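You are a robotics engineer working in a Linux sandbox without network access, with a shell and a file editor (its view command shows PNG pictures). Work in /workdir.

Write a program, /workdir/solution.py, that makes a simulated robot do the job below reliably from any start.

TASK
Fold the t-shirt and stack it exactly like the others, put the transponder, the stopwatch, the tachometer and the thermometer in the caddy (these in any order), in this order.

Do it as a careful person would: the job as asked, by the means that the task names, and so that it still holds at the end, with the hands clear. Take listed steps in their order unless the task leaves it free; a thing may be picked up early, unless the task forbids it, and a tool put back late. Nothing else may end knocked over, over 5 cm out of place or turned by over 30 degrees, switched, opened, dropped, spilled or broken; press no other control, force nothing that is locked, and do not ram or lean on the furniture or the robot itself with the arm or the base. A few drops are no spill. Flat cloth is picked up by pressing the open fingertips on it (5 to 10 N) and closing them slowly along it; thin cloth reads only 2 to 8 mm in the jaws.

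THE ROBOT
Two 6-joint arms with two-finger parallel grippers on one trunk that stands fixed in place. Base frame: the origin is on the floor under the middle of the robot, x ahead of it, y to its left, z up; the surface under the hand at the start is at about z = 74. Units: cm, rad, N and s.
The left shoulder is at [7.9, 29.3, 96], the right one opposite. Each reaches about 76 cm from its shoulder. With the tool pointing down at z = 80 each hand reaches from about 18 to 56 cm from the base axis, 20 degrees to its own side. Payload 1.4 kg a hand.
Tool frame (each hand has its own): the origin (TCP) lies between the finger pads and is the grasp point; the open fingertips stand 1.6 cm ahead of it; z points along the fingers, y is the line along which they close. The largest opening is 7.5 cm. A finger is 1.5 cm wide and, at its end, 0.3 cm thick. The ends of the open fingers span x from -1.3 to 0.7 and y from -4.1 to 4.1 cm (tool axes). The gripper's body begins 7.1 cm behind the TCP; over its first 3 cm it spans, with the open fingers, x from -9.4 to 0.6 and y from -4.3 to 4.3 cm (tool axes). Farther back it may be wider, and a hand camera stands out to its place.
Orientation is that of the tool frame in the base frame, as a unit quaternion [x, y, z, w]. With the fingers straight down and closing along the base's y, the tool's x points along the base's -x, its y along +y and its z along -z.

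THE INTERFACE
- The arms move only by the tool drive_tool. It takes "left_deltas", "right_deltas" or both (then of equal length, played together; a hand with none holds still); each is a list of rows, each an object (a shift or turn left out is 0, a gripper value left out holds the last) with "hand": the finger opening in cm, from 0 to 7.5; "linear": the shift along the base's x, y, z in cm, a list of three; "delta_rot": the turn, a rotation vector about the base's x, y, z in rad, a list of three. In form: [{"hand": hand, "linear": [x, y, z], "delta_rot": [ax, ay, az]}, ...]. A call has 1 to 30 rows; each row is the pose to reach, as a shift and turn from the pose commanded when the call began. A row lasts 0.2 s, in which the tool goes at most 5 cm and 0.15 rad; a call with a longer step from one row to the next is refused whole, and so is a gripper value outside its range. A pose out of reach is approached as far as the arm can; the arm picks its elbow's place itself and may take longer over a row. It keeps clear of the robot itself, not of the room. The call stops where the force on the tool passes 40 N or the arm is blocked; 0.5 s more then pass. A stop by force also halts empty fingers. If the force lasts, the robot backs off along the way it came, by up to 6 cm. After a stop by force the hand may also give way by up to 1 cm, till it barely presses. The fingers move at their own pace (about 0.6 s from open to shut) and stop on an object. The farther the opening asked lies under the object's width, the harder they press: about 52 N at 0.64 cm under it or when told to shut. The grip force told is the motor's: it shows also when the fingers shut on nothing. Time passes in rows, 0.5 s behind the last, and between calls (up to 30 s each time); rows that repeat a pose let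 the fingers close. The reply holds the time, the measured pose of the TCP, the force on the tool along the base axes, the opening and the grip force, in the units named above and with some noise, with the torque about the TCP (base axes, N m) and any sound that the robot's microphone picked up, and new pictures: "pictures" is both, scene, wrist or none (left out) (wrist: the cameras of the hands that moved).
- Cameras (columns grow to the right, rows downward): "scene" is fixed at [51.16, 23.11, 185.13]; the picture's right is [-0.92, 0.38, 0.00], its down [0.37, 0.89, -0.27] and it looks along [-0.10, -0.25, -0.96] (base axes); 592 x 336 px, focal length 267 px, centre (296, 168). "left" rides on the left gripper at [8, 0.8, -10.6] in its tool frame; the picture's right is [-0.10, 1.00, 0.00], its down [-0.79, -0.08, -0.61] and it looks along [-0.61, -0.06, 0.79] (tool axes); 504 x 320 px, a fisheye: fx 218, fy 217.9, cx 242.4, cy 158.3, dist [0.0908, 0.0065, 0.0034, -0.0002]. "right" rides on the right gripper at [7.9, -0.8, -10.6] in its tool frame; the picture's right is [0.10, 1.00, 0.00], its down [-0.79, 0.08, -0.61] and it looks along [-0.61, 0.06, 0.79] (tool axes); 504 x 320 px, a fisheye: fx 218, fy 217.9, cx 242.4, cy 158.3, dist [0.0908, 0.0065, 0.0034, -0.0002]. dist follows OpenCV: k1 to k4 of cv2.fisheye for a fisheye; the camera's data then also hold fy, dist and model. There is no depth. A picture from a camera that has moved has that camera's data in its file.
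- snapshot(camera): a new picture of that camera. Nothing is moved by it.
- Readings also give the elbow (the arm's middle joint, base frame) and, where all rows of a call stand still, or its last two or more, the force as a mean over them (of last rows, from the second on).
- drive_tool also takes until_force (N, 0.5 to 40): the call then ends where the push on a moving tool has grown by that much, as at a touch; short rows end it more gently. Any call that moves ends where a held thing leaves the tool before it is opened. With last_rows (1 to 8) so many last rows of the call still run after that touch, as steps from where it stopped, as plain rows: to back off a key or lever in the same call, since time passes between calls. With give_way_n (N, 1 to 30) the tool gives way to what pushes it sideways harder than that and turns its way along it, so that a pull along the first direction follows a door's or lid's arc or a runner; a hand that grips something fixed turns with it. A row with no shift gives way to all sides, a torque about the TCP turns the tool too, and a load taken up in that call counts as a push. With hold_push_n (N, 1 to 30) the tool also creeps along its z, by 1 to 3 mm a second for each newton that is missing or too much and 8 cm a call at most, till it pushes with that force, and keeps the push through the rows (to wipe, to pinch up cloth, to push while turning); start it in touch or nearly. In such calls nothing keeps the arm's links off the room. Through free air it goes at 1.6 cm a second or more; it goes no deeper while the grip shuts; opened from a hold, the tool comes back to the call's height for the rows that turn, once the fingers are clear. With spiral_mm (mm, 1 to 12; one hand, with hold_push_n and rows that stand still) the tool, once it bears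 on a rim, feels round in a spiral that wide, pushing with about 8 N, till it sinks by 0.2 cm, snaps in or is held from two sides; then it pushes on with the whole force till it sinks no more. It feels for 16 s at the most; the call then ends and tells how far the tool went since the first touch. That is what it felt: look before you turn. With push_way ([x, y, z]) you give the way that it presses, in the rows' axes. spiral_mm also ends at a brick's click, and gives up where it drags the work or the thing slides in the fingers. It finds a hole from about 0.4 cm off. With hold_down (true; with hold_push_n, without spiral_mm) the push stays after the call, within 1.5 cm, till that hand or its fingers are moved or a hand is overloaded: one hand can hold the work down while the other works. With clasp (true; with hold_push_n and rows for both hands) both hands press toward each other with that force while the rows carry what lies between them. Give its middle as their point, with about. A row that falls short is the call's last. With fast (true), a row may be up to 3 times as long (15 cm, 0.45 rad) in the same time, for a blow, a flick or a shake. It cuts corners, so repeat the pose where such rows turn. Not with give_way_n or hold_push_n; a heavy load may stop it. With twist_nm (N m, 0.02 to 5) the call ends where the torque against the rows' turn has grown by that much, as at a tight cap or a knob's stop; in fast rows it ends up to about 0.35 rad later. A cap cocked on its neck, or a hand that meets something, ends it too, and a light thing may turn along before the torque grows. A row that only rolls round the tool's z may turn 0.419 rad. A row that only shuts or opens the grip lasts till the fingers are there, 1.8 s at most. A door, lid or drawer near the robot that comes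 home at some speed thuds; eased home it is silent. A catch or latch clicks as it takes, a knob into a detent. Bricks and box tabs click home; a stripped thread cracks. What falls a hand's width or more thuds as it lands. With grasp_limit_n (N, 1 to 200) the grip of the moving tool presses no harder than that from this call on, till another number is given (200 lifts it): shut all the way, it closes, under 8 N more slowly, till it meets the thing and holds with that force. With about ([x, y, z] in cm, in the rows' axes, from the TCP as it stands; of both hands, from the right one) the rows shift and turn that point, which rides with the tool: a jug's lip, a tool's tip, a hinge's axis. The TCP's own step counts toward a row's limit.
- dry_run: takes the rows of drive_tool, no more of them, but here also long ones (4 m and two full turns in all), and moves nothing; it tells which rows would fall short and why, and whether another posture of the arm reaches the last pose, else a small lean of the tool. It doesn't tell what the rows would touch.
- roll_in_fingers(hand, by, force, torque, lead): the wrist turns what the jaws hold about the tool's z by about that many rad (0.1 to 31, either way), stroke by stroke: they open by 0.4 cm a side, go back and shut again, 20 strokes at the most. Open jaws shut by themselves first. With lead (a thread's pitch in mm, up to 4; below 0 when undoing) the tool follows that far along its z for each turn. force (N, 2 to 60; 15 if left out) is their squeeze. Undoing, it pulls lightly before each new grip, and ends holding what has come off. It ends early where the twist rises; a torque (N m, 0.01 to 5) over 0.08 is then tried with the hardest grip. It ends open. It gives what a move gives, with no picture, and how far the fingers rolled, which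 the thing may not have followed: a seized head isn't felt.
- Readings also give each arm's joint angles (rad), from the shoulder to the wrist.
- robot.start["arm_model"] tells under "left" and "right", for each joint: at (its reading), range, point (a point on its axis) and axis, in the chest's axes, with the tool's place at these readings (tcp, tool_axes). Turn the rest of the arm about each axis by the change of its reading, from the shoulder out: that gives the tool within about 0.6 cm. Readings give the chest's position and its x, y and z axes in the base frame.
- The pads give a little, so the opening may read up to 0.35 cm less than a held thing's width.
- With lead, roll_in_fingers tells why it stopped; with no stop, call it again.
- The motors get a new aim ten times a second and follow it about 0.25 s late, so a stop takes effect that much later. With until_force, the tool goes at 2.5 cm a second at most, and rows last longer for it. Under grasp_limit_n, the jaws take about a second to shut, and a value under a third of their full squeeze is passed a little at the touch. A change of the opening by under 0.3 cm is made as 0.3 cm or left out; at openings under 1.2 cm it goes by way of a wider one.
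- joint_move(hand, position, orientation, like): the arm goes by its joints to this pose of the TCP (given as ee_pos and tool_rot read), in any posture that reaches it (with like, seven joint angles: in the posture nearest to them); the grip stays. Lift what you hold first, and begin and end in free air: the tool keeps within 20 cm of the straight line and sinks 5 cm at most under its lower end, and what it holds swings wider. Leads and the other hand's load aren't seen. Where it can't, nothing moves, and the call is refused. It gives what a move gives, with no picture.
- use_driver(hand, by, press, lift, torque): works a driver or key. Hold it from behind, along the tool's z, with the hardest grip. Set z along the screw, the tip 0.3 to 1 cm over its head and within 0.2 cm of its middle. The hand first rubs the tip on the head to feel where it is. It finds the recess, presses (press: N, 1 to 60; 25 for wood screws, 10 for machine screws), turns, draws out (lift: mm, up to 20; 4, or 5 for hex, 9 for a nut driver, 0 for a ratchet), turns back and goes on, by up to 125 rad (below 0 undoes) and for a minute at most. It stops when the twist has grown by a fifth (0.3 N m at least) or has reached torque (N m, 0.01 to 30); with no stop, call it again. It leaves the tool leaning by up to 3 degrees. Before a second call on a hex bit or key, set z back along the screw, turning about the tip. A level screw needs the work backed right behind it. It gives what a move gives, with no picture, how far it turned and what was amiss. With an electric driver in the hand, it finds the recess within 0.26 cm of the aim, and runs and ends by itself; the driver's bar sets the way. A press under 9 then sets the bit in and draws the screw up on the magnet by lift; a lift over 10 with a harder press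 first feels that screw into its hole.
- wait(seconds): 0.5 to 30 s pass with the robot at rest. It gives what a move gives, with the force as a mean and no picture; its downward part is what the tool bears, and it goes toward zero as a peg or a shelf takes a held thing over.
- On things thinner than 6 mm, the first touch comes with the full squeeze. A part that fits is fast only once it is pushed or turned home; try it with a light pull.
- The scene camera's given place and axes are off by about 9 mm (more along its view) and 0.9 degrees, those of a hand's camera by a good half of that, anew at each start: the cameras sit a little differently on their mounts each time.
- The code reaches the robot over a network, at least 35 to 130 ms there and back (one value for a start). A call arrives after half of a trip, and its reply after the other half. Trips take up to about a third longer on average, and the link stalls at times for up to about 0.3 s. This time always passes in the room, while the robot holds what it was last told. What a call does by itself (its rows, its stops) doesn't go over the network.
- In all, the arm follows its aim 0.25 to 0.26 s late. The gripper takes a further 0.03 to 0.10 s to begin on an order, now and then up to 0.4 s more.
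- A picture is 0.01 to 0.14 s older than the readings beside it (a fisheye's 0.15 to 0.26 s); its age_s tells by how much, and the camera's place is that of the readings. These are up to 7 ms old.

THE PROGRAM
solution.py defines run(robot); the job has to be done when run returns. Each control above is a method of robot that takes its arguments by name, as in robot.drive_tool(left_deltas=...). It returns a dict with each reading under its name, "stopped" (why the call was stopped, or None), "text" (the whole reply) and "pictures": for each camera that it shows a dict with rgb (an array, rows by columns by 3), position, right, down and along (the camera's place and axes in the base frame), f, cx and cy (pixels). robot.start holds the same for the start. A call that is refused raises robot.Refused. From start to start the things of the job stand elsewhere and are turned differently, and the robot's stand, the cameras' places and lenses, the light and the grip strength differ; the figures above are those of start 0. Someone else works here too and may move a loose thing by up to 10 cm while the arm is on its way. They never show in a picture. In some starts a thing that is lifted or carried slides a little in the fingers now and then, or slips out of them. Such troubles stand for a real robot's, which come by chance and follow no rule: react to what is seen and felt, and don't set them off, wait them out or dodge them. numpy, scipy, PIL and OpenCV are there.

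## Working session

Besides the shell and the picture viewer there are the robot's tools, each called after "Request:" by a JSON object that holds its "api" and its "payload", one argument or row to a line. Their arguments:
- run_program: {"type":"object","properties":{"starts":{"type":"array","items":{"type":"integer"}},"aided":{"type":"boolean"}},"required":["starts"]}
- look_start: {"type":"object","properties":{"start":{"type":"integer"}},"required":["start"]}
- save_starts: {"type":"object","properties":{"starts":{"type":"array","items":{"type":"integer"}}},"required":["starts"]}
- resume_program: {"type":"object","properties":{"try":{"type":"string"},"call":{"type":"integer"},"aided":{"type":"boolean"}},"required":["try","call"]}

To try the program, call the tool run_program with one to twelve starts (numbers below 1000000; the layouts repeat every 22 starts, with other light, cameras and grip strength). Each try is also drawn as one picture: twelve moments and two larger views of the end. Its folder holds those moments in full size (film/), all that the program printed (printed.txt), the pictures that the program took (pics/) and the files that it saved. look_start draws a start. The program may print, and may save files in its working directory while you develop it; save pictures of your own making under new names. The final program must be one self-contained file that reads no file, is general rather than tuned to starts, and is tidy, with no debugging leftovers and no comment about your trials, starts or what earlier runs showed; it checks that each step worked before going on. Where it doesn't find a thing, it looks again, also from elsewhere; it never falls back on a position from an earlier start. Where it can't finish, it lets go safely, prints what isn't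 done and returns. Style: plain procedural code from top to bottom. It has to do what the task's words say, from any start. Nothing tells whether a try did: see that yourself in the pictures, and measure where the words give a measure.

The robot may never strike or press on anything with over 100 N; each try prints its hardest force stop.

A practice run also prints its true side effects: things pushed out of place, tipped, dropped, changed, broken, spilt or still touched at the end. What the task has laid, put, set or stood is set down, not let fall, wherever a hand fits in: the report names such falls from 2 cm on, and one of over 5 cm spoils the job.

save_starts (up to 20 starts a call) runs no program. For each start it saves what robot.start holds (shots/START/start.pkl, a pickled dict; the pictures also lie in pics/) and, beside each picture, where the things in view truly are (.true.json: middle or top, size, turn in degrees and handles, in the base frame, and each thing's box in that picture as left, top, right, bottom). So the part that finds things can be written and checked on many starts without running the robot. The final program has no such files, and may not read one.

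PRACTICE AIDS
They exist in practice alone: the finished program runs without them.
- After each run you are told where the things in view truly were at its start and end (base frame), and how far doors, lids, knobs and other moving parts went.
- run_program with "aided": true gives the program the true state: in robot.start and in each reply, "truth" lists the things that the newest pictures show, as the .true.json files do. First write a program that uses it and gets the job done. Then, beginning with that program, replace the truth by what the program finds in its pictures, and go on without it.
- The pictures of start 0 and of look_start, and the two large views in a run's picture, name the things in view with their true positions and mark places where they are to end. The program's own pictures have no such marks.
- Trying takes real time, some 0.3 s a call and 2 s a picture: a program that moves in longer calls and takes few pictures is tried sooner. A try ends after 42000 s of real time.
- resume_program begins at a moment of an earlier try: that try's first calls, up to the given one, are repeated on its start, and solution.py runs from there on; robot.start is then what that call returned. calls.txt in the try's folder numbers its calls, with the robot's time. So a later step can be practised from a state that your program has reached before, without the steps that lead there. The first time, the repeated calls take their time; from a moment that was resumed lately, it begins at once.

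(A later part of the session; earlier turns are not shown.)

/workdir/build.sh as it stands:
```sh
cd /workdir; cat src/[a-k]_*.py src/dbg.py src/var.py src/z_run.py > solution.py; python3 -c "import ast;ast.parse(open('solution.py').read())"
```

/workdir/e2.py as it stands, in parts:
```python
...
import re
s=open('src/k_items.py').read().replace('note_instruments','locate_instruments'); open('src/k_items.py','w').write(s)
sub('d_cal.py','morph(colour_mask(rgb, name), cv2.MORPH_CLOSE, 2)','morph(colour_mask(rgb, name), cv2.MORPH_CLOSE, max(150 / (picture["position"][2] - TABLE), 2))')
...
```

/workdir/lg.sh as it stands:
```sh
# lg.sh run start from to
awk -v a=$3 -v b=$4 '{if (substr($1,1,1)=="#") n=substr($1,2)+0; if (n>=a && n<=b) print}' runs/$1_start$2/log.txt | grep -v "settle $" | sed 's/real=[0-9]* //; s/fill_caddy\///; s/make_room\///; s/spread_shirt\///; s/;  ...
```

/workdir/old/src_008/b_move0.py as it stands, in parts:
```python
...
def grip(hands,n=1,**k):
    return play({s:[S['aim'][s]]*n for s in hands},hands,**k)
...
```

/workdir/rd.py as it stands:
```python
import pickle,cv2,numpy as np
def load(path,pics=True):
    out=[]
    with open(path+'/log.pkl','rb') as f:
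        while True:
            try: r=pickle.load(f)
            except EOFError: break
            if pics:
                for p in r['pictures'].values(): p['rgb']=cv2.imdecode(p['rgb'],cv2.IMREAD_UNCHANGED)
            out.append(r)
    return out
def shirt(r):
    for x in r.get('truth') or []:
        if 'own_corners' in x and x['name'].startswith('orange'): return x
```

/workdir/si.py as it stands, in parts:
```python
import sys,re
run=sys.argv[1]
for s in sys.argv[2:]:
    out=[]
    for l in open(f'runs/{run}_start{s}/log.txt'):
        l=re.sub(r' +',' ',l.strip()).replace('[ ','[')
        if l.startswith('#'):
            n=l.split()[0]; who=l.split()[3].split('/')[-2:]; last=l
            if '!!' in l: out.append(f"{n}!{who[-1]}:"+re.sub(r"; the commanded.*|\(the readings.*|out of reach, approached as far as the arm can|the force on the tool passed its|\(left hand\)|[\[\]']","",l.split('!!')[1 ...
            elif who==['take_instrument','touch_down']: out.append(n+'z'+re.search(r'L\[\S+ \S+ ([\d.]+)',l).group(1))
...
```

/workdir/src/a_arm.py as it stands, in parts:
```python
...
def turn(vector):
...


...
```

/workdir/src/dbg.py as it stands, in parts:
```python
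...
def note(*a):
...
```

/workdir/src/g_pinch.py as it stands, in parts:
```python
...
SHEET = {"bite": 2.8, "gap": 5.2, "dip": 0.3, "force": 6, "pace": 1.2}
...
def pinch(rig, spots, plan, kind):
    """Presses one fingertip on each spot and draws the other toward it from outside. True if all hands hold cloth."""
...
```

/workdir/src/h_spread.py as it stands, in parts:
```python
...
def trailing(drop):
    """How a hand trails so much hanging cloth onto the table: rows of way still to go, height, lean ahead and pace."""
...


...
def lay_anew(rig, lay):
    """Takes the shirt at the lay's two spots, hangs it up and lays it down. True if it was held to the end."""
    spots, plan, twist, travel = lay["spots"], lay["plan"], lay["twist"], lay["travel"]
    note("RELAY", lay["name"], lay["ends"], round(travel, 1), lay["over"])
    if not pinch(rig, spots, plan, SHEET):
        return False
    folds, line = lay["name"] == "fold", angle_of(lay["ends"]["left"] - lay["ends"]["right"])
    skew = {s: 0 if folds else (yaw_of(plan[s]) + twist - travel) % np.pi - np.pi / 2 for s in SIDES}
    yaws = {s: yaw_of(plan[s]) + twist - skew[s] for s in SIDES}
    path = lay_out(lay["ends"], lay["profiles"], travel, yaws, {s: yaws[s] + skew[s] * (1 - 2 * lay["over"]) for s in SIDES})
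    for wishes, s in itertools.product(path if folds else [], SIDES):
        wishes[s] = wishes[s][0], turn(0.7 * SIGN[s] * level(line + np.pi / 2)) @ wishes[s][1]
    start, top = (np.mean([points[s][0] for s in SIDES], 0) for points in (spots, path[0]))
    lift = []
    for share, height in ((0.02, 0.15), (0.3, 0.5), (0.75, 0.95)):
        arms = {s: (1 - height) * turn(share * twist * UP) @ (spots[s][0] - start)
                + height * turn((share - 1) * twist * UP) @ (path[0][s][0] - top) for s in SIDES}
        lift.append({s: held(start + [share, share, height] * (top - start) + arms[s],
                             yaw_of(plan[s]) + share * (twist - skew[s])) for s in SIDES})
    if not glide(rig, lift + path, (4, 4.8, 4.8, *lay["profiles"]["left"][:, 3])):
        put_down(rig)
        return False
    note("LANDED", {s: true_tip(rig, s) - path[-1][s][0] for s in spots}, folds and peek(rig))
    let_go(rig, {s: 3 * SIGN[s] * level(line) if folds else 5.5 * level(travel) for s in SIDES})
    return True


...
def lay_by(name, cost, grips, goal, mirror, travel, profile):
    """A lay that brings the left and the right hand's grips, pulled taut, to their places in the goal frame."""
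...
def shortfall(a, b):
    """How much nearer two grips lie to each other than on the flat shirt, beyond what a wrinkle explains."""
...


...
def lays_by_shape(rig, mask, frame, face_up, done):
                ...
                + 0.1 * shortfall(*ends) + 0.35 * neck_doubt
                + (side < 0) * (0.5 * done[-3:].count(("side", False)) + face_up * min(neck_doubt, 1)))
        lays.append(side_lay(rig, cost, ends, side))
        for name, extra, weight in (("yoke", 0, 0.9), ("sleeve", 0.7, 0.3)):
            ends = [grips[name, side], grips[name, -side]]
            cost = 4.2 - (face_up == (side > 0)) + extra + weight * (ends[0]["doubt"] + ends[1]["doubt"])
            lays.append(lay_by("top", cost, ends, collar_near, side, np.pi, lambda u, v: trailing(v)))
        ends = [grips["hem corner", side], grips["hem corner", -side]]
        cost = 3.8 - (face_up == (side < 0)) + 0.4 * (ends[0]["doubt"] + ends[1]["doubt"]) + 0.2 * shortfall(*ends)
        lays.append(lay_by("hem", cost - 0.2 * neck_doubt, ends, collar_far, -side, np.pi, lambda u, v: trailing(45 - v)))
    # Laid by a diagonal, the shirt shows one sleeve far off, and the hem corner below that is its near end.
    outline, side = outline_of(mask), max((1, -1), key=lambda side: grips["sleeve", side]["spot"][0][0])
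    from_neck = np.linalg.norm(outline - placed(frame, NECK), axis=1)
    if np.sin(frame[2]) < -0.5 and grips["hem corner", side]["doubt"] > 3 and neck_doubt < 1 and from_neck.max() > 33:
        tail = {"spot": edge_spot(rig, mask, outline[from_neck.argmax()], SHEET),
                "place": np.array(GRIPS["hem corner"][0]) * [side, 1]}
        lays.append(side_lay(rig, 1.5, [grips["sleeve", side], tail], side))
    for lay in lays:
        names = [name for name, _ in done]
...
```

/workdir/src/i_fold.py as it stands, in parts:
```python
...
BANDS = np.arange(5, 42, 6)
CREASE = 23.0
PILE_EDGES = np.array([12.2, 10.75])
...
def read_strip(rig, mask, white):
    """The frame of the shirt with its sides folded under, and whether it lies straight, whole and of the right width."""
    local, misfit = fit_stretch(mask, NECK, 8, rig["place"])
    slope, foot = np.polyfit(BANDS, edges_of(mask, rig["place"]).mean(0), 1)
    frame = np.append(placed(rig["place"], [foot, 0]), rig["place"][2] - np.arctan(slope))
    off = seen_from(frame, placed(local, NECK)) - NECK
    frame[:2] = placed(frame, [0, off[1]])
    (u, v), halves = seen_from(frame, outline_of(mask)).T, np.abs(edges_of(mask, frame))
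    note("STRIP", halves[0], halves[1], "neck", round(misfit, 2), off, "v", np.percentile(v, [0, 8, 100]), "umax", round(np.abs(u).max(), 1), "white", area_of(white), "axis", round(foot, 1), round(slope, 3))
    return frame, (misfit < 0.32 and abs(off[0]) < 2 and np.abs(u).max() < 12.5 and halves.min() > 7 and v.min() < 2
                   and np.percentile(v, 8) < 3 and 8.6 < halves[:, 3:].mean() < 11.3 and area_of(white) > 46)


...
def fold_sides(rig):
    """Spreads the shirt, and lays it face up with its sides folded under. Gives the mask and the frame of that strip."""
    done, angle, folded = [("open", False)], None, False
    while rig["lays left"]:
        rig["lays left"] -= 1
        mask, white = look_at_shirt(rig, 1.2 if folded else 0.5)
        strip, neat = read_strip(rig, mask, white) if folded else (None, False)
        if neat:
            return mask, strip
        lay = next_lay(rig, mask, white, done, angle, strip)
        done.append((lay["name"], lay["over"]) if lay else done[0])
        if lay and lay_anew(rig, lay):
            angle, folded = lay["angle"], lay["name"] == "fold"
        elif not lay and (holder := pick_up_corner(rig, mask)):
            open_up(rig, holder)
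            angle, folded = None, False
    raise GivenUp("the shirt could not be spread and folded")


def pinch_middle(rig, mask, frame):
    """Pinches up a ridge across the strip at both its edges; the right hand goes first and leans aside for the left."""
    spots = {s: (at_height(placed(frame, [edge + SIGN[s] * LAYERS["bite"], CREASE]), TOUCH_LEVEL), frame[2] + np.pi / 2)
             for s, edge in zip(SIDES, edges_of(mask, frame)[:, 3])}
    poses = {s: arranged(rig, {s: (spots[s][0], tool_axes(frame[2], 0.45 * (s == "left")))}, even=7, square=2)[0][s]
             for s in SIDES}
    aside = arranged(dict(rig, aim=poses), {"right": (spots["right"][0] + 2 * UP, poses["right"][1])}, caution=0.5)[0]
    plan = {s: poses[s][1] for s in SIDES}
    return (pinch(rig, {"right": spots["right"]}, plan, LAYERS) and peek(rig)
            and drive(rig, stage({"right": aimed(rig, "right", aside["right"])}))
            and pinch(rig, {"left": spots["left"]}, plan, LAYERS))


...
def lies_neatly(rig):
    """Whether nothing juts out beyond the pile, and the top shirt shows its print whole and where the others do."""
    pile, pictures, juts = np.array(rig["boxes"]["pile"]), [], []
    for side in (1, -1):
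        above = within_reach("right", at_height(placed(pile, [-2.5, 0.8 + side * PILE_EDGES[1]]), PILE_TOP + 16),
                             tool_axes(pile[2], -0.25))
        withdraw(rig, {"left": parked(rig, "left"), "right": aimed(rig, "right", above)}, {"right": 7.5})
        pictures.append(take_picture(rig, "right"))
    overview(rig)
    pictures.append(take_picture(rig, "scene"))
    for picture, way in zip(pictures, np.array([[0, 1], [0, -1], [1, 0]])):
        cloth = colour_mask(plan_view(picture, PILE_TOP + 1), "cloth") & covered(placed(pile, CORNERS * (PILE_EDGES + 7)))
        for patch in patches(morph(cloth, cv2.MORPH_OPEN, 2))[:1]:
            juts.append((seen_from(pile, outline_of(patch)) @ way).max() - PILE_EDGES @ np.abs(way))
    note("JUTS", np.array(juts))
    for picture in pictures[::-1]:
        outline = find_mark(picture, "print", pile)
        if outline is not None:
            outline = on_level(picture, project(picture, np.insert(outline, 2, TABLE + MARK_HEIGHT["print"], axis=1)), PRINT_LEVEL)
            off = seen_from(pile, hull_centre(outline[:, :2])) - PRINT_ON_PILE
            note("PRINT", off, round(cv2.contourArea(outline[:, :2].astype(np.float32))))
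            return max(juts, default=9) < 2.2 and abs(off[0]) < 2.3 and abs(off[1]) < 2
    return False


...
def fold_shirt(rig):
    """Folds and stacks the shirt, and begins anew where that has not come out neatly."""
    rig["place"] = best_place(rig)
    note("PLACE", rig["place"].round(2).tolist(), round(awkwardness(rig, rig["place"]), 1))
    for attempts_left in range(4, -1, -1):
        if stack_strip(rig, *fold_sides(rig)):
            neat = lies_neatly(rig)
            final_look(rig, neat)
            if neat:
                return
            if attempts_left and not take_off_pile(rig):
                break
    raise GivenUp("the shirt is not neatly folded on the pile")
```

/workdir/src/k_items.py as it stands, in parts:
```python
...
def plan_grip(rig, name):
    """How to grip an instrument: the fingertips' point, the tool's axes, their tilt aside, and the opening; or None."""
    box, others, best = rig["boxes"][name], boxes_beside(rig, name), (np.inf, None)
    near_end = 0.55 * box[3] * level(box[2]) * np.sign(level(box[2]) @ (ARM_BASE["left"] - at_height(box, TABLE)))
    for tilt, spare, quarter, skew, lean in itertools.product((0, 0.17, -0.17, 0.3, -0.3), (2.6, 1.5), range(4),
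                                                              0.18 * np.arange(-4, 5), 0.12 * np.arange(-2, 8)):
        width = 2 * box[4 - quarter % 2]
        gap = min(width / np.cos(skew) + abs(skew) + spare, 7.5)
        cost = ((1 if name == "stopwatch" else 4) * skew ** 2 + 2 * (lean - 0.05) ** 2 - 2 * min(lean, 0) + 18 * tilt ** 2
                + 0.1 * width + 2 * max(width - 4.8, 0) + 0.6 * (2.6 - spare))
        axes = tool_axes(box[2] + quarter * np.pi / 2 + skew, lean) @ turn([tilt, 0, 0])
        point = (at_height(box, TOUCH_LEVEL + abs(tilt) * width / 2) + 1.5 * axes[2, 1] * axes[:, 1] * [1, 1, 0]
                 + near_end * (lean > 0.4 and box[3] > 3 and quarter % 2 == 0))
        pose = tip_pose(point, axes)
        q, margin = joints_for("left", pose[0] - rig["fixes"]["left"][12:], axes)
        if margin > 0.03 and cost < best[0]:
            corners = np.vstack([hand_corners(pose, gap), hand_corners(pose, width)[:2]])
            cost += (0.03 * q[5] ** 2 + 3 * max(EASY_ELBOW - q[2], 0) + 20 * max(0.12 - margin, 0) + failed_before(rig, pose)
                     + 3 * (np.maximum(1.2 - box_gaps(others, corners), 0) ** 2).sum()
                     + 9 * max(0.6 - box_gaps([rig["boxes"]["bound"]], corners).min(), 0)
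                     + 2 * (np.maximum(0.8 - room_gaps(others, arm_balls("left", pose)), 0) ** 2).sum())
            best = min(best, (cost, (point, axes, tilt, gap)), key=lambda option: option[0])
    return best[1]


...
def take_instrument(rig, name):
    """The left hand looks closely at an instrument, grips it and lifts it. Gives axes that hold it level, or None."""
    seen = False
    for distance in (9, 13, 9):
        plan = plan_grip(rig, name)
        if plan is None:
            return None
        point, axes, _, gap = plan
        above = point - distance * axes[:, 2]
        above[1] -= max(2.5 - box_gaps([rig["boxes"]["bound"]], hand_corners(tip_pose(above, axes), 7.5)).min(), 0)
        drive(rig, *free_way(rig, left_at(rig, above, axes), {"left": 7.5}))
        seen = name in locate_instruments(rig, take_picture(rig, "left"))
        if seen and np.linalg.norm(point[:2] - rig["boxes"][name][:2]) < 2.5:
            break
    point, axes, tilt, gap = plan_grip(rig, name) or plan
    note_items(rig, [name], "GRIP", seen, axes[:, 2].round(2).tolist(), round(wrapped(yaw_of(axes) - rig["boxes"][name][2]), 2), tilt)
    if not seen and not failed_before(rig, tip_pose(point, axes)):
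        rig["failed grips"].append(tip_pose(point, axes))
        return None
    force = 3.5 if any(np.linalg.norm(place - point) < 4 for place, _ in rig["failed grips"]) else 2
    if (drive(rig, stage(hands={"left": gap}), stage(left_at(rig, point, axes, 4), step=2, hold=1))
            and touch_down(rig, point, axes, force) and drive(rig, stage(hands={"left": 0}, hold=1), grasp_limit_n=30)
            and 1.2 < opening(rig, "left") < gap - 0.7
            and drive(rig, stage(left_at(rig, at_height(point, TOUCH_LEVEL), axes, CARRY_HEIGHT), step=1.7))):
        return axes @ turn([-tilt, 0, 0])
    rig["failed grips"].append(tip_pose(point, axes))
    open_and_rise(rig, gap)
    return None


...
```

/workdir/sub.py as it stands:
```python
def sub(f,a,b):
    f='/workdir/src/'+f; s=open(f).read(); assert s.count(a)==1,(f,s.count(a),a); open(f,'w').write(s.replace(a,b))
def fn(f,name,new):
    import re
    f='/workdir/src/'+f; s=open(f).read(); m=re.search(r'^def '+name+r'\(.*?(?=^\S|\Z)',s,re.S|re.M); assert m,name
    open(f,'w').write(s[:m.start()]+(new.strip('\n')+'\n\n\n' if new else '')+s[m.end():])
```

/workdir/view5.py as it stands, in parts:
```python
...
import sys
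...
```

```bash
cd /workdir; export OMP_NUM_THREADS=1; python - <<'E'
from sub import *
sub('h_spread.py','''        cost = 3.8 - (face_up == (side < 0)) + 0.4 * (ends[0]["doubt"] + ends[1]["doubt"]) + 0.2 * shortfall(*ends)
        lays.append(lay_by("hem", cost - 0.2 * neck_doubt, ends, collar_far, -side, np.pi, lambda u, v: trailing(45 - v)))
''','''        cost = (4.4 - (face_up == (side < 0)) + 0.4 * (ends[0]["doubt"] + ends[1]["doubt"]) + 0.2 * shortfall(*ends)
                - np.clip(neck_doubt - 0.8, 0, 1.3))
        lays.append(lay_by("hem", cost, ends, collar_far, -side, np.pi, lambda u, v: trailing(45 - v)))
''')
sub('h_spread.py','''    """Takes the shirt at the lay's two spots, hangs it up and lays it down. True if it was held to the end."""''','''    """Hangs up the shirt that is pinched at the lay's two spots, and lays it down. True if it was held to the end."""''')
sub('h_spread.py','''    note("RELAY", lay["name"], lay["ends"], round(travel, 1), lay["over"])
    if not pinch(rig, spots, plan, SHEET):
        return False
''','')
sub('i_fold.py','''        if lay and lay_anew(rig, lay):
            angle, folded = lay["angle"], lay["name"] == "fold"
''','''        if lay: note("RELAY", lay["name"], lay["ends"], round(lay["travel"], 1), lay["over"])
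        if lay and pinch(rig, lay["spots"], lay["plan"], SHEET):
            angle, folded = (lay["angle"], lay["name"] == "fold") if lay_anew(rig, lay) else (None, False)
''')
sub('i_fold.py','CREASE = 23.0','CREASE = {"left": 23.1, "right": 23.9}')
sub('i_fold.py','LAYERS["bite"], CREASE])','LAYERS["bite"], CREASE[s]])')
sub('i_fold.py','abs(off[0]) < 2 and np.abs(u)','abs(off[0]) < 1.7 and np.abs(u)')
sub('i_fold.py','return max(juts, default=9) < 2.2 and abs(off[0]) < 2.3 and abs(off[1]) < 2','return max(juts, default=9) < 2.2 and sum(juts[:2]) < 3.2 and abs(off[0]) < 3.3 and abs(off[1]) < 2.7')
sub('i_fold.py','range(4, -1, -1)','range(7, -1, -1)')
E
sh build.sh; grep -h "JUTS\|PRINT\|^END" runs/023_start*/log.txt | cut -c1-150; python si.py 023 34 37 42 43 | cut -c1-260
```

```text
JUTS [3.  1.6 1.4]
PRINT [ 2.9 -1.1] 79
END False A[ 38.5 -34.5  78.3] B[ 37.1 -47.6  78.5] C[ 35.  -40.8  78.7] D[ 34.8 -31.   78.4] N[ 42.  -37.4  77.6] top 82.4 open 0.31 [[40.6, -49.1, 7
JUTS [0.2 1.5 0.9]
PRINT [0.8 0.2] 68
END True A[ 42.  -32.8  78.4] B[ 38.7 -46.7  79.2] C[ 36.1 -38.7  79.2] D[ 30.5 -40.1  78.7] N[ 42.1 -36.9  79.5] top 83.0 open 0.28 [[40.7, -29.9, 81
JUTS [1.2 1.3 1.6]
PRINT [ 2.2 -1.5] 68
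END True A[ 37.2 -25.4  78.6] B[ 35.6 -41.8  78.3] C[ 35.  -33.7  78.7] D[ 33.7 -29.9  78.7] N[ 42.6 -30.7  77.4] top 82.4 open 0.31 [[40.3, -43.8, 79
JUTS [3.6 0.5 2.2]
PRINT [ 3.5 -1.6] 59
END False A[ 34.1 -34.1  79.1] B[ 33.9 -42.2  78.3] C[ 37.2 -36.6  78.5] D[ 34.4 -33.9  80. ] N[ 43.9 -36.2  76.1] top 83.0 open 0.32 [[41.6, -48.4, 7
JUTS [1.5 1.6 0.8]
PRINT [1.5 0. ] 70
END True A[ 38.8 -34.   78.7] B[ 39.  -49.5  78.8] C[ 35.2 -40.7  78.6] D[ 33.3 -41.   78.6] N[ 41.5 -37.4  78.2] top 83.3 open 0.3 [[39.0, -51.5, 78.
JUTS [0.3 1.4 0.2]
PRINT [ 1.7 -1.2] 73
END True A[ 37.  -36.2  80.3] B[ 37.1 -53.   78.2] C[ 35.  -44.6  78.9] D[ 33.1 -35.1  79.7] N[ 41.5 -40.9  78.3] top 83.0 open 0.3 [[41.2, -33.2, 80.
JUTS [2.1 0.9 0.8]
PRINT [ 2.5 -2.2] 75
END False A[ 39.1 -31.9  79.2] B[ 35.5 -43.2  78.5] C[ 32.8 -37.3  80.1] D[ 33.9 -30.9  80.3] N[ 42.  -37.   78.2] top 83.0 open 0.31 [[40.7, -26.2, 8
JUTS [2.1 2.7 2. ]
PRINT [ 2.4 -0.8] 72
END False A[ 37.5 -32.5  79.2] B[ 32.6 -47.8  78.2] C[ 35.  -41.7  78.9] D[ 33.7 -33.4  79.2] N[ 43.7 -34.4  76.6] top 82.6 open 0.33 [[40.5, -47.5, 7
JUTS [2.7 2.4 0.9]
PRINT [2.2 0.6] 65
END False A[ 38.1 -32.3  78.6] B[ 33.5 -45.5  78.5] C[ 33.8 -42.4  79.8] D[ 36.2 -33.9  79.4] N[ 42.3 -37.1  78. ] top 83.2 open 0.33 [[42.1, -26.2, 7
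JUTS [3.3 0.3 1.9]
END False A[ 32.2 -25.3  78.3] B[ 32.6 -33.7  79.2] C[ 34.4 -32.7  78.2] D[ 32.6 -25.1  79.1] N[ 41.9 -25.5  77.9] top 83.5 open 0.31 [[40.5, -36.6, 7
JUTS [1.8 1.7 0.2]
PRINT [-0.4 -0.1] 64
END True A[ 38.9 -18.7  79.4] B[ 36.5 -34.5  78.3] C[ 36.  -28.4  78.7] D[ 32.5 -25.9  78.7] N[ 39.8 -25.3  78.5] top 83.0 open 0.29 [[37.3, -39.3, 78
JUTS [ 1.8  0.7 -0.6]
PRINT [-1.4  3. ] 61
END False A[ 37.7 -32.4  78.4] B[ 39.  -49.2  78.3] C[ 27.3 -40.2  78.8] D[ 33.2 -42.6  79.5] N[ 41.8 -37.7  79.2] top 82.4 open 0.3 [[39.4, -51.0, 77
JUTS [ 1.7  1.2 -0.7]
PRINT [-0.9  3.4] 67
END False A[ 40.1 -34.1  78.4] B[ 40.9 -44.9  79.3] C[ 35.1 -49.   78.8] D[ 36.2 -41.   79.1] N[ 40.8 -35.9  79.6] top 82.6 open 0.3 [[37.0, -51.4, 78
JUTS [-0.1  1.2 -0.7]
PRINT [-0.1 -1.1] 67
END True A[ 39.4 -35.1  78.8] B[ 40.3 -44.7  78.4] C[ 37.  -41.   78.7] D[ 32.5 -36.9  79.1] N[ 40.2 -39.1  78.5] top 82.4 open 0.28 [[39.4, -51.8, 78
JUTS [ 0.2  1.1 -0.3]
PRINT [-0.  -1.6] 68
END True A[ 33.  -23.1  78.7] B[ 37.6 -41.2  78.4] C[ 31.4 -33.5  79.5] D[ 31.8 -31.   78.7] N[ 38.6 -30.3  78.3] top 83.4 open 0.27 [[36.9, -43.2, 77
34 : 
   True [0.1, -0.06, -0.99] 3.14 0 the[53. 24.1]e[-0.4 0.2]a0t0 #32z75.7 SET 
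   True [0.46, 0.49, -0.74] -0.29 0.17 tac[67.1 32.7]e[0.2 -0. ]a-5t0 #48z75.9 SET 
   True [0.0, 0.0, -1.0] -3.14 0 tra[45.7 30.1]e[-0.2 0.1]a-1t0 #60z75.6 SET 
   True [0.0, 0.0, -1.0] 0.0 0 tra[47.1 44.9]e[-0.1 0.1]a-1t0 #238z75.8 SET 
   True [0.12, 0.01, -0.99] 0.0 0 the[54.3 34. ]e[-0.4 -0. ]a-1t0 #251z75.6 SET 
   True [0.0, 0.0, -1.0] 0.0 0 sto[44.7 38.1]e[0. 0.2]a0t0 #263z75.7 SET 
   True [0.23, 0.08, -0.97] 0.0 0 tac[56.6 43.7]e[0. 0.1]a-0t0 #276z75.7 #278!take_instrument: stopped in row 4 : the held thing left the tool 
   True [0.43, 0.17, -0.89] 0.0 0 tac[55.5 43.5]e[-1.1 -0.4]a-1t0 #286z75.5 SET 
   True [0.46, 0.03, -0.89] -0.18 0 tac[57.2 43.6]e[-0.1 -0.1]a-1t0 #299z75.5 #302!set_down: stopped in row 4 : the held thing left the tool SET 
   True [0.52, -0.22, -0.83] -3.14 0 tac[56.1 42.7]e[-0.1 0. ]a0t0 #310z75.4 SET 
   True [0.44, 0.13, -0.89] 0.0 0 tac[56.1 43.5]e[-0. 0.]a-0t0 #323z75.5 SET 
   True [0.45, 0.11, -0.89] 0.0 0 tac[55.9 43.4]e[-0. -0.]a-3t0 #338z75.5 SET 
   True [0.44, 0.14, -0.89] 0.0 0 tac[56.2 43.5]e[-0. 0.]a0t0 #351z75.5 SET ['t=850.8', 'real=5389']
37 : 
   True [0.0, 0.0, -1.0] 0.0 0 the[49.5 28.4]e[-0.2 -0.4]a-1t0 #29z75.7 SET 
   True [0.0, 0.0, -1.0] 0.0 0 tra[42.2 28.8]e[0. -0.2]a-1t0 #42z75.8 SET #103!pinch: stopped in row 5 : the held thing left the tool 
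   True [0.0, 0.0, -1.0] 0.0 0 the[51.2 31.4]e[-0.3 -0.3]a-1t0 #495z76. SET 
   True [-0.08, 0.34, -0.94] 0.0 0 sto[47.5 45.2]e[0.1 0.4]a1t0 #522z75.7 SET 
   True [0.35, 0.01, -0.94] 0.0 0 tac[58.2 39.2]e[0.3 -0.1]a-1t0 #550z75.5 SET ['t=1433.8', 'real=10029']
42 : 
   True [0.09, 0.08, -0.99] 0.0 0 the[53. 24.9]e[-0. 0.]a-1t0 #35z75.8 SET 
   True [0.0, 0.0, -1.0] 0.0 0 tra[45.1 25.1]e[0.2 0.2]a-3t0 #47z75.8 SET 
   True [0.0, 0.0, -1.0] 3.14 0 tra[42.6 27.2]e[0.2 0.2]a-1t0 #270z76.1 SET 
   True [0.24, -0.01, -0.97] -3.14 0 the[54.4 27. ]e[-0.1 0.3]a-1t0 #283z75.5 #286!set_down: stopped in row 5 : the held thing left the tool SET 
   True [0.71, 0.24, -0.67] -1.57 0 sto[69.2 37.5]e[0.9 0.1]a-7t0 #294z74.7 SET 
   True [0.0, 0.0, -1.0] 3.14 0 tac[44.7 34.8]e[0.2 0.4]a-1t0 #307z76.3 SET 
   True [0.12, -0.02, -0.99] 3.14 0 the[53.3 24.8]e[0.2 0.2]a-87t90 #320z75.9 SET 
   True [0.03, -0.12, -0.99] 3.14 0 sto[54.6 36.5]e[0.3 0.2]a0t0 #333z76.1 SET ['t=914.6', 'real=6270']
43 : 
   True [0.72, 0.2, -0.67] 0.0 0 the[70.4 23.7]e[2.1 0.6]a-0t0 #37z74. SET 
   True [0.0, 0.0, -1.0] -3.14 0 tra[48.4 25.9]e[0.4 0.1]a-0t0 #49z75.6 SET 
   True [0.0, 0.0, -1.0] -3.14 0 tra[44.5 28.3]e[0.2 0.3]a-2t0 #425z76.1 SET 
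   True [0.0, 0.0, -1.0] 0.0 0 the[44. 40.4]e[0.4 0.7]a-1t0 #438z76.1 SET 
   True [0.23, 0.51, -0.83] 0.36 0 sto[56.1 43.5]e[0. 1.]a3t0 #450z74.8 SET 
   True [0.0, 0.0, -1.0] -3.14 0 tac[50.3 34.2]e[0.2 0.3]a-0t0 #463z75.5 SET 
   True [0.0, 0.0, -1.0] -3.14 0 sto[42.8 29.4]e[0.4 0.2]a2t0 #483z76.1 SET 
   True [0.12, 0.02, -0.99] 0.0 0 tac[51.2 35.3]e[0.2 0.6]a-1t0 #496z75.7 
   True [0.0, 0.0, -1.0] 0.0 0 tac[41.8 32.5]e[0.2 0.5]a-0t0 #508z76.2 SET ['t=1349.8', 'real=9035']
```

```bash
cd /workdir; sh lg.sh 023 34 270 356 230 | grep -v "settle\|raw_pict" | cut -c1-250; grep BOX runs/023_start34/log.txt
```

```text
#270 t=None look_at_instruments 
ITEMS sto[25.5 33.8]e[-0. 0.3]a0t0 tac[56.5 43.5]e[-0.1 -0.1]a-0t0 the[31.2 39.7]e[-0.2 -0.5]a2t0 tra[31.7 33.4]e[-0.2 0. ]a-2t0 cad[28.2 37.2]e[-0. 0.5]a-0t0
#271 t=695.1 take_instrument L[54.1 42.5 84.8] F[-8 -2 -2] g7.45/0 
#274 t=None take_instrument 
ITEMS GRIP True [0.23, 0.08, -0.97] 0.0 0 tac[56.6 43.7]e[0. 0.1]a-0t0
#275 t=700.0 take_instrument L[56.4 43.4 80.1] F[-9 -4 0] g5.97/0 
#276 t=702.1 take_instrument/touch_down L[56.1 43.4 75.7] F[1 -1 1] g5.97/0 
#277 t=704.2 take_instrument L[56. 43.6 75.7] F[1 0 2] g3.35/28 
#278 t=707.3 take_instrument L[56.3 43.6 80.2] F[-8 -3 0] g0.0/44 !! ['stopped in row 4 (left hand): the held thing left the tool
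#279 t=710.0 take_instrument/open_and_rise L[56. 43.5 93.9] F[8 2 2] g5.97/0 
#280 t=712.7 look_at_instruments/overview/withdraw L[21. 14.2 102.9] F[1 -1 0] g0.0/44 R[21.1 -14.1 102.9] F[0 0 0] g0.0/44 
#281 t=None look_at_instruments 
ITEMS sto[25.5 33.8]e[-0. 0.3]a0t0 tac[56.5 43.8]e[-0.1 -0.1]a-1t0 the[31.3 39.7]e[-0.1 -0.5]a2t0 tra[31.7 33.4]e[-0.2 0. ]a-2t0 cad[28.2 37.2]e[-0. 0.5]a-0t0
#282 t=716.1 take_instrument L[48.4 40.4 82.5] F[-2 -1 0] g7.49/0 
#284 t=None take_instrument 
ITEMS GRIP True [0.43, 0.17, -0.89] 0.0 0 tac[55.5 43.5]e[-1.1 -0.4]a-1t0
#285 t=719.7 take_instrument L[53.3 42.4 80.1] F[-2 -2 0] g6.01/0 
#286 t=721.8 take_instrument/touch_down L[52.6 42.4 75.5] F[-3 -1 3] g6.01/0 
#287 t=724.1 take_instrument L[52.6 42.4 75.5] F[-1 0 3] g3.31/27 
#288 t=725.5 take_instrument L[53. 42.4 79.8] F[-2 -1 -2] g3.31/27 
#289 t=727.1 set_aside/set_down L[53.4 42.4 80.5] F[-2 -2 0] g3.31/27 
#290 t=729.2 set_aside/set_down/touch_down L[53.2 42.6 75.5] F[0 -1 2] g3.31/27 
SET [54.2 42.9 74.3] [53.7 42.8 74.1]
#291 t=731.9 set_aside/open_and_rise L[53. 42.5 89.2] F[-5 -3 -2] g5.3/0 
#292 t=734.6 look_at_instruments/overview/withdraw L[20.9 13.9 103. ] F[0 1 0] g0.0/39 R[21. -14.1 102.9] F[1 0 0] g0.0/44 
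#293 t=None look_at_instruments 
ITEMS sto[25.5 33.8]e[-0. 0.3]a0t0 tac[57.2 43.6]e[-0.1 -0.1]a0t0 the[31.2 39.7]e[-0.2 -0.5]a2t0 tra[31.7 33.4]e[-0.2 0. ]a-2t0 cad[28.2 37.2]e[-0. 0.5]a-0t0
#294 t=738.0 take_instrument L[50.4 42.4 83.9] F[-3 -2 0] g7.49/0 
#297 t=None take_instrument 
ITEMS GRIP True [0.46, 0.03, -0.89] -0.18 0 tac[57.2 43.6]e[-0.1 -0.1]a-1t0
#298 t=742.7 take_instrument L[54.7 43.1 80. ] F[-3 -1 1] g6.2/0 
#299 t=744.8 take_instrument/touch_down L[54.4 42.9 75.5] F[0 1 4] g6.2/0 
#300 t=747.1 take_instrument L[54.4 42.9 75.5] F[2 0 3] g3.51/28 
#301 t=748.6 take_instrument L[54.6 43. 79.7] F[-5 -2 0] g3.51/29 
#302 t=750.7 set_aside/set_down L[54. 42.8 80.2] F[1 1 -1] g0.43/0 !! ['stopped in row 4 (left hand): the held thing left the tool
SET [54.2 42.9 74.3] [54.6 42.9 78.8]
#303 t=753.3 set_aside/open_and_rise L[53.8 42.7 93.4] F[4 1 0] g2.42/0 
#304 t=756.0 look_at_instruments/overview/withdraw L[20.9 14.2 102.9] F[-1 2 -2] g0.0/44 R[21. -14.1 102.9] F[1 0 0] g0.0/44 
#305 t=None look_at_instruments 
ITEMS sto[25.5 33.8]e[-0. 0.3]a0t0 tac[56. 42.6]e[-0.2 -0.1]a0t0 the[31.3 39.7]e[-0.1 -0.5]a2t0 tra[31.7 33.4]e[-0.2 0. ]a-2t0 cad[28.2 37.2]e[-0. 0.5]a-0t0
#306 t=759.6 take_instrument L[49.9 44.1 83.8] F[-5 -3 -1] g7.49/0 
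#308 t=None take_instrument 
ITEMS GRIP True [0.52, -0.22, -0.83] -3.14 0 tac[56.1 42.7]e[-0.1 0. ]a0t0
#309 t=763.2 take_instrument L[53.9 43.7 79.9] F[-1 1 0] g6.01/0 
#310 t=765.2 take_instrument/touch_down L[53.3 43.5 75.4] F[0 0 5] g6.01/0 
#311 t=767.5 take_instrument L[53.3 43.5 75.4] F[-2 0 2] g3.35/28 
#312 t=769.0 take_instrument L[53.5 43.4 79.5] F[0 0 -2] g3.35/27 
#313 t=771.6 set_aside/set_down L[53.2 42.5 79.7] F[1 0 -1] g3.35/28 
#314 t=773.7 set_aside/set_down/touch_down L[53.2 42.5 75.4] F[0 0 3] g3.35/27 
SET [54.2 42.9 74.3] [53.8 42.8 74.1]
#315 t=776.2 set_aside/open_and_rise L[53. 42.4 88.9] F[-4 -2 -1] g5.34/0 
#316 t=778.9 look_at_instruments/overview/withdraw L[21.2 13.9 102.9] F[0 0 0] g0.0/40 R[21. -14. 102.9] F[1 0 0] g0.0/44 
#317 t=None look_at_instruments 
ITEMS sto[25.5 33.8]e[-0. 0.3]a0t0 tac[56. 43.4]e[-0.1 -0.1]a1t0 the[31.2 39.7]e[-0.2 -0.5]a2t0 tra[31.7 33.4]e[-0.2 0. ]a-2t0 cad[28.2 37.2]e[-0. 0.5]a-0t0
#318 t=782.4 take_instrument L[49.7 41. 83.8] F[-6 -2 0] g7.49/0 
#321 t=None take_instrument 
ITEMS GRIP True [0.44, 0.13, -0.89] 0.0 0 tac[56.1 43.5]e[-0. 0.]a-0t0
#322 t=787.0 take_instrument L[53.8 42.5 79.9] F[-2 -1 0] g6.01/0 
#323 t=789.1 take_instrument/touch_down L[53.5 42.6 75.5] F[1 -1 3] g6.01/0 
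#324 t=791.6 take_instrument L[53.5 42.6 75.5] F[0 -1 2] g3.35/27 
#325 t=793.0 take_instrument L[53.6 42.6 79.8] F[0 -1 -3] g3.35/27 
#326 t=794.6 set_aside/set_down L[53.4 42.5 79.9] F[2 1 -1] g3.35/27 
#327 t=796.9 set_aside/set_down/touch_down L[53.3 42.6 75.5] F[4 0 1] g3.35/27 
SET [54.2 42.9 74.3] [53.8 42.8 74.1]
#328 t=799.4 set_aside/open_and_rise L[53.2 42.5 89.1] F[-4 -1 -2] g5.34/0 
#329 t=802.1 look_at_instruments/overview/withdraw L[21. 13.9 102.9] F[-2 3 -3] g0.0/40 R[21. -14. 102.9] F[0 1 1] g0.0/44 
#330 t=None look_at_instruments 
ITEMS sto[25.4 33.8]e[-0.1 0.3]a0t0 tac[54.9 42.9]e[-1. -0.5]a-2t0 the[31.2 39.7]e[-0.2 -0.5]a2t0 tra[31.7 33.4]e[-0.2 0. ]a-2t0 cad[28.2 37.2]e[-0. 0.5]a0t0
#331 t=805.5 take_instrument L[48.4 40.7 83.9] F[-3 -1 1] g7.49/0 
#333 t=None take_instrument 
#334 t=808.0 take_instrument L[47.8 40.8 87. ] F[-1 0 -1] g7.49/0 
#336 t=None take_instrument 
ITEMS GRIP True [0.45, 0.11, -0.89] 0.0 0 tac[55.9 43.4]e[-0. -0.]a-3t0
#337 t=812.0 take_instrument L[53.5 42.5 79.9] F[-2 -2 0] g6.01/0 
#338 t=814.1 take_instrument/touch_down L[53.2 42.5 75.5] F[-1 0 4] g6.01/0 
#339 t=816.4 take_instrument L[53.2 42.5 75.5] F[-1 -1 4] g3.39/27 
#340 t=817.9 take_instrument L[53.2 42.6 79.7] F[-3 0 0] g3.39/28 
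#341 t=819.4 set_aside/set_down L[53.2 42.5 80.1] F[-2 0 -1] g3.39/27 
#342 t=821.6 set_aside/set_down/touch_down L[53.5 42.6 75.6] F[1 -1 1] g3.35/27 
SET [54.2 42.9 74.3] [54. 42.8 74.1]
#343 t=824.1 set_aside/open_and_rise L[53.4 42.6 89.2] F[0 0 -3] g5.34/0 
#344 t=826.8 look_at_instruments/overview/withdraw L[20.9 14. 102.9] F[0 1 -2] g0.0/44 R[21. -14. 102.9] F[-1 0 0] g0.0/44 
#345 t=None look_at_instruments 
ITEMS sto[25.5 33.8]e[-0. 0.3]a0t0 tac[56.1 43.4]e[-0.1 -0.1]a1t0 the[31.2 39.7]e[-0.2 -0.5]a2t0 tra[31.7 33.4]e[-0.2 0. ]a-2t0 cad[28.2 37.2]e[-0. 0.5]a-0t0
#346 t=830.3 take_instrument L[49.7 40.8 83.7] F[-6 -1 0] g7.49/0 
#349 t=None take_instrument 
ITEMS GRIP True [0.44, 0.14, -0.89] 0.0 0 tac[56.2 43.5]e[-0. 0.]a0t0
#350 t=834.9 take_instrument L[53.9 42.5 79.9] F[-2 -2 1] g5.97/0 
#351 t=837.0 take_instrument/touch_down L[53.6 42.5 75.5] F[-3 -1 3] g5.97/0 
#352 t=839.1 take_instrument L[53.6 42.5 75.5] F[-1 -2 2] g3.35/28 
#353 t=840.6 take_instrument L[53.6 42.5 79.6] F[1 0 -2] g3.35/28 
#354 t=842.1 set_aside/set_down L[53.4 42.4 79.9] F[0 -1 -1] g3.35/28 
#355 t=844.2 set_aside/set_down/touch_down L[53.4 42.6 75.5] F[-1 0 2] g3.35/27 
SET [54.2 42.9 74.3] [53.9 42.8 74. ]
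#356 t=846.7 set_aside/open_and_rise L[53.3 42.4 88.9] F[-4 -1 -2] g5.34/0 
BOX bound [ 50.   74.2   0.   60.   20.  200. ] None
BOX transponder [45.8 30.1  0.1  1.1  1.6 76. ] ('err', array([-0.1,  0.1]), 3.1)
BOX stopwatch [44.7 37.8  0.9  2.3  2.4 76. ] ('err', array([ 0. , -0.1]), -8.3)
BOX tachometer [66.5 31.4  1.3  1.8  1.6 76. ] ('err', array([-0.4, -1.3]), -1.7)
BOX thermometer [53.  24.1  1.   1.5  2.9 76. ] ('err', array([-0.4,  0.2]), 1.8)
BOX pile [ 29.7 -33.6   0.   11.4  10.3  78.1] ('err', array([-0.4,  0.3]), -3.1)
BOX caddy [28.2 37.2 -0.   8.   8.  77.5] ('err', array([-0. ,  0.5]), -0.1)
BOX basket [ 60.8 -37.2   1.5  12.5  16.2  84.5] None
```

```bash
cd /workdir; sh lg.sh 023 37 480 600 230 | grep -v "settle" | cut -c1-200 | grep -v "take_instr\|set_down\|open_and"; grep BOX runs/023_start37/log.txt
```

```text
#480 t=None look_at_instruments 
#481 t=1294.1 look_at_instruments L[50. 27.8 94.4] F[-3 1 -1] g7.49/0 
#483 t=None look_at_instruments 
#484 t=1297.3 look_at_instruments L[46. 39.5 92. ] F[2 1 0] g7.49/0 
#486 t=None look_at_instruments 
#487 t=1301.3 look_at_instruments L[40. 6.3 100.2] F[-2 1 -1] g7.49/0 
#489 t=None look_at_instruments 
ITEMS sto[47.5 44.8]e[0.1 -0. ]a-3t0 tac[58. 39.]e[0.1 -0.3]a-1t0 the[51.2 31.4]e[-0.3 -0.3]a-2t0 cad[28.3 36.6]e[0.1 -0.1]a-0t0
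ITEMS GRIP True [0.0, 0.0, -1.0] 0.0 0 the[51.2 31.4]e[-0.3 -0.3]a-1t0
SET [31.5 38.5 74.7] [31.3 38.5 74.8]
#501 t=1328.5 look_at_instruments/overview/withdraw L[21.1 13.9 103. ] F[-1 1 -3] g0.0/29 R[21. -13.9 103.2] F[0 -1 -2] g0.0/45 
#502 t=None look_at_instruments 
#503 t=1330.9 look_at_instruments L[24.5 33.5 96.4] F[0 -1 0] g7.49/0 
#505 t=None look_at_instruments 
#506 t=1334.0 look_at_instruments L[37.9 30.5 98.2] F[-2 0 -1] g7.49/0 
#508 t=None look_at_instruments 
#509 t=1337.0 look_at_instruments L[50.2 27.5 94.7] F[-8 1 -4] g7.49/0 
#511 t=None look_at_instruments 
#512 t=1340.0 look_at_instruments L[46.2 39.6 92. ] F[2 1 1] g7.49/0 
#514 t=None look_at_instruments 
#515 t=1344.0 look_at_instruments L[40. 6.5 100. ] F[-3 2 -2] g7.49/0 
#517 t=None look_at_instruments 
ITEMS sto[47.6 44.7]e[0.2 -0.1]a-1t0 tac[57.9 39. ]e[0. -0.3]a0t0 the[31.7 38. ]e[0.3 -0.6]a-1t0 cad[28.3 36.6]e[0.1 -0.1]a-0t0
ITEMS GRIP True [-0.08, 0.34, -0.94] 0.0 0 sto[47.5 45.2]e[0.1 0.4]a1t0
SET [25.2 33.3 74.7] [24.8 33.1 74.8]
#528 t=1371.6 look_at_instruments/overview/withdraw L[21.2 14.1 103.1] F[-1 1 -1] g0.0/45 R[21. -13.9 103.2] F[-1 1 0] g0.0/46 
#529 t=None look_at_instruments 
#530 t=1374.1 look_at_instruments L[24.6 33.5 96.3] F[0 0 1] g7.49/0 
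#532 t=None look_at_instruments 
#533 t=1377.1 look_at_instruments L[38.1 30.5 98.1] F[1 0 0] g7.49/0 
#535 t=None look_at_instruments 
#536 t=1380.0 look_at_instruments L[50.1 27.7 94.5] F[2 0 0] g7.49/0 
#538 t=None look_at_instruments 
#539 t=1383.1 look_at_instruments L[45.9 39.5 92.1] F[2 0 0] g7.49/0 
#541 t=None look_at_instruments 
#542 t=1387.1 look_at_instruments L[39.9 6.4 100.3] F[-1 1 -1] g7.49/0 
#544 t=None look_at_instruments 
ITEMS sto[25.3 33.2]e[0.3 0. ]a0t0 tac[58. 39.]e[0.1 -0.3]a0t0 the[31.7 38. ]e[0.3 -0.6]a1t0 cad[28.3 36.6]e[0.1 -0.1]a0t0
ITEMS GRIP True [0.35, 0.01, -0.94] 0.0 0 tac[58.2 39.2]e[0.3 -0.1]a-1t0
SET [24.8 40. 74.7] [24.5 39.8 74.7]
#556 t=1415.5 look_at_instruments/overview/withdraw L[21.1 14.1 103.1] F[-1 2 -2] g0.0/46 R[21. -13.9 103.2] F[0 -1 0] g0.0/45 
#557 t=None look_at_instruments 
#558 t=1418.0 look_at_instruments L[24.3 33.5 96.4] F[-1 -2 1] g7.49/0 
#560 t=None look_at_instruments 
#561 t=1421.0 look_at_instruments L[38.2 30.4 98.2] F[-2 0 -1] g7.49/0 
#563 t=None look_at_instruments 
#564 t=1423.9 look_at_instruments L[50.4 27.7 94.9] F[-1 0 0] g7.49/0 
#566 t=None look_at_instruments 
#567 t=1426.9 look_at_instruments L[46.3 39.6 92.1] F[2 1 1] g7.49/0 
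#569 t=None look_at_instruments 
#570 t=1430.9 look_at_instruments L[40. 6.5 100.4] F[2 -1 1] g7.49/0 
#572 t=None look_at_instruments 
ITEMS sto[25.2 33.2]e[0.3 -0. ]a0t0 tac[24.9 39.4]e[0.3 -0.1]a-1t0 the[31.7 38. ]e[0.4 -0.6]a1t0 cad[28.2 36.6]e[0.1 -0.1]a0t0
#573 t=1433.8 overview/withdraw L[21.4 13.9 103.3] F[2 -2 2] g0.0/43 R[21. -13.9 103.2] F[0 0 -1] g0.0/45 
BOX bound [ 50.   73.6   0.   60.   20.  200. ] None
BOX transponder [42.1 28.6  1.4  1.2  1.5 76. ] ('err', array([-0.1, -0.4]), -26.9)
BOX stopwatch [47.5 44.3  1.4  2.3  2.  76. ] ('err', array([ 0.1, -0.5]), -19.9)
BOX tachometer [57.9 38.7  1.5  1.6  3.  76. ] ('err', array([-0. , -0.6]), -4.7)
BOX thermometer [49.4 28.3  1.   2.8  1.4 76. ] ('err', array([-0.3, -0.5]), 5.0)
BOX pile [ 29.8 -37.8  -0.   11.4  10.3  78.1] ('err', array([-0.3, -0. ]), -1.7)
BOX caddy [28.2 36.6 -0.   8.   8.  77.5] ('err', array([ 0. , -0.1]), -0.3)
BOX basket [ 60.9 -35.4   1.4  12.   16.   84.5] None
```

```bash
cd /workdir; python view5.py 023 3 600 37:502s,508l,514l
```

```text
(no output)
```

View /workdir/v/s.png

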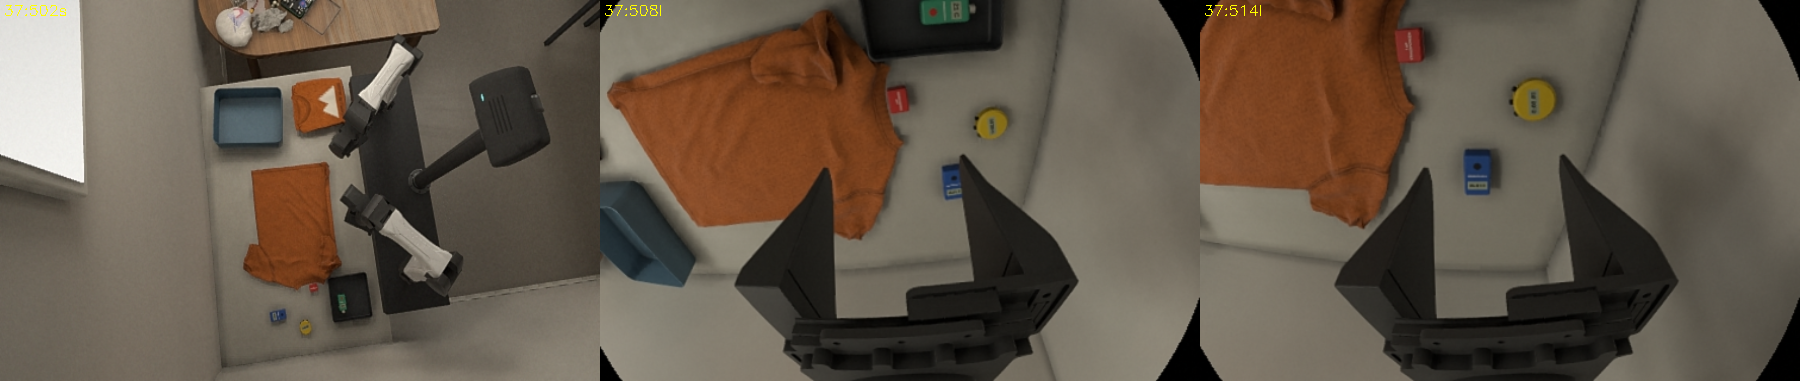

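```bash
cd /workdir; export OMP_NUM_THREADS=1; python - <<'E'
from sub import *
sub('k_items.py','''        return axes @ turn([-tilt, 0, 0])
''','''        rig["failed grips"] = [grip for grip in rig["failed grips"] if np.linalg.norm(grip[0] - point) > 7]
        return axes @ turn([-tilt, 0, 0])
''')
sub('k_items.py','''+ 0.1 * width + 2 * max(width - 4.8, 0) + 0.6 * (2.6 - spare))''','''+ 0.1 * width + 2 * max(width - 4.8, 0) + 0.6 * (2.6 - spare) + 0.5 * (lean > 0.4))''')
E
sh build.sh; O=s1 python n5.py '23\.(33|35|37|41|42|43)#' 2>&1 | tail -3; cat t6.py | head -40
```

```text
0.3717116550965743 1.2773590087890625
import sys,time,os; sys.path.insert(0,'/workdir')
import numpy as np,pickle
from fake import *
from replay import program
ns=program(); globals().update({k:v for k,v in ns.items() if not k.startswith('__')})
ns['JOINT_STIFFNESS']*=1e3
V='-v' in sys.argv
if V: ns['note']=print
ns['peek']=ns['final_look']=lambda *r:True
ns['hanging_length']=lambda p,t:48; ns['find_pile']=lambda *a:None
ns['take_picture']=lambda r,c:r['robot'].start['pictures']['scene']
def poly(fr,P): return covered(placed(fr,np.array(P,float)))
for st in map(int,[a for a in sys.argv[1:] if a!='-v']):
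    f,rig=true_rig(ns,st); rng=np.random.default_rng(st+int(os.environ.get('SEED',0))); y=rig['middle']; [rig['boxes'].pop(n) for n in SLOTS if rig['boxes'][n][1]<y+30]; ns['variant'](st)
    P=rig['boxes']['pile']; rig['boxes']['basket']=(P[0]+31.5,P[1]+1,0,15.5,12,84.5)
    S=dict(mask=np.linalg.norm(PLAN-[44,y],axis=2)<11,white=np.zeros(PLAN.shape[:2],bool),k=0,seq=[])
    print('--',st,'middle',round(y,1),'pile',np.array(P[:3]))
    def sm(rig,p,h=0):
        if rig['shut on cloth']:
            h=list(rig['shut on cloth'])[0]; return poly(np.array([47,y,0]),[[-6,-14*SIGN[h]],[6,-14*SIGN[h]],[6,20*SIGN[h]],[-6,20*SIGN[h]]]),None
        return S['mask'],S['white']
    def put(fr,up,shape=SHIRT): S.update(fr=fr,up=up,mask=poly(fr,shape),white=poly(fr,CORNERS*4+[0,29])&bool(up))
    def ou(rig,h):
        if os.environ.get('OPEN'): open_up(rig,h)
        else: let_go(rig,{h:0})
        a=rng.uniform(-2.6,-.5); put(np.r_[[44,y]-placed([0,0,a],[0,33]),a],rng.integers(2)); S['seq'].append(f"{a:.1f}")
    def la(rig,lay):
        t=f.r['t']; ok=lay_anew(rig,lay); S['seq'].append(f"{lay['name']}{'*'*int(lay['over'])}({f.r['t']-t:.0f})")
        if not ok: print('   NO LAY',S['fr']); return False
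        put(np.array([66,y+2,np.pi/2]) if lay['name']=='top' else rig['place'],bool(S['up'])!=lay['over'],np.clip(SHIRT,[-9.8,0],[9.8,99]) if lay['name']=='fold' else SHIRT); return True
    def ln(rig):
        lies_neatly(rig); S['k']+=1; return S['k']>1-st%2 or not os.environ.get('OPEN')
    ns.update(shirt_mask=sm,open_up=ou,lay_anew=la,lies_neatly=ln)
    t=time.time()
    try: ns['fold_shirt'](rig)
    except GivenUp as e: print('   GIVEN UP',e)
    print('   sim',f.r['t'],'cpu',round(time.time()-t,1),*S['seq'])
```

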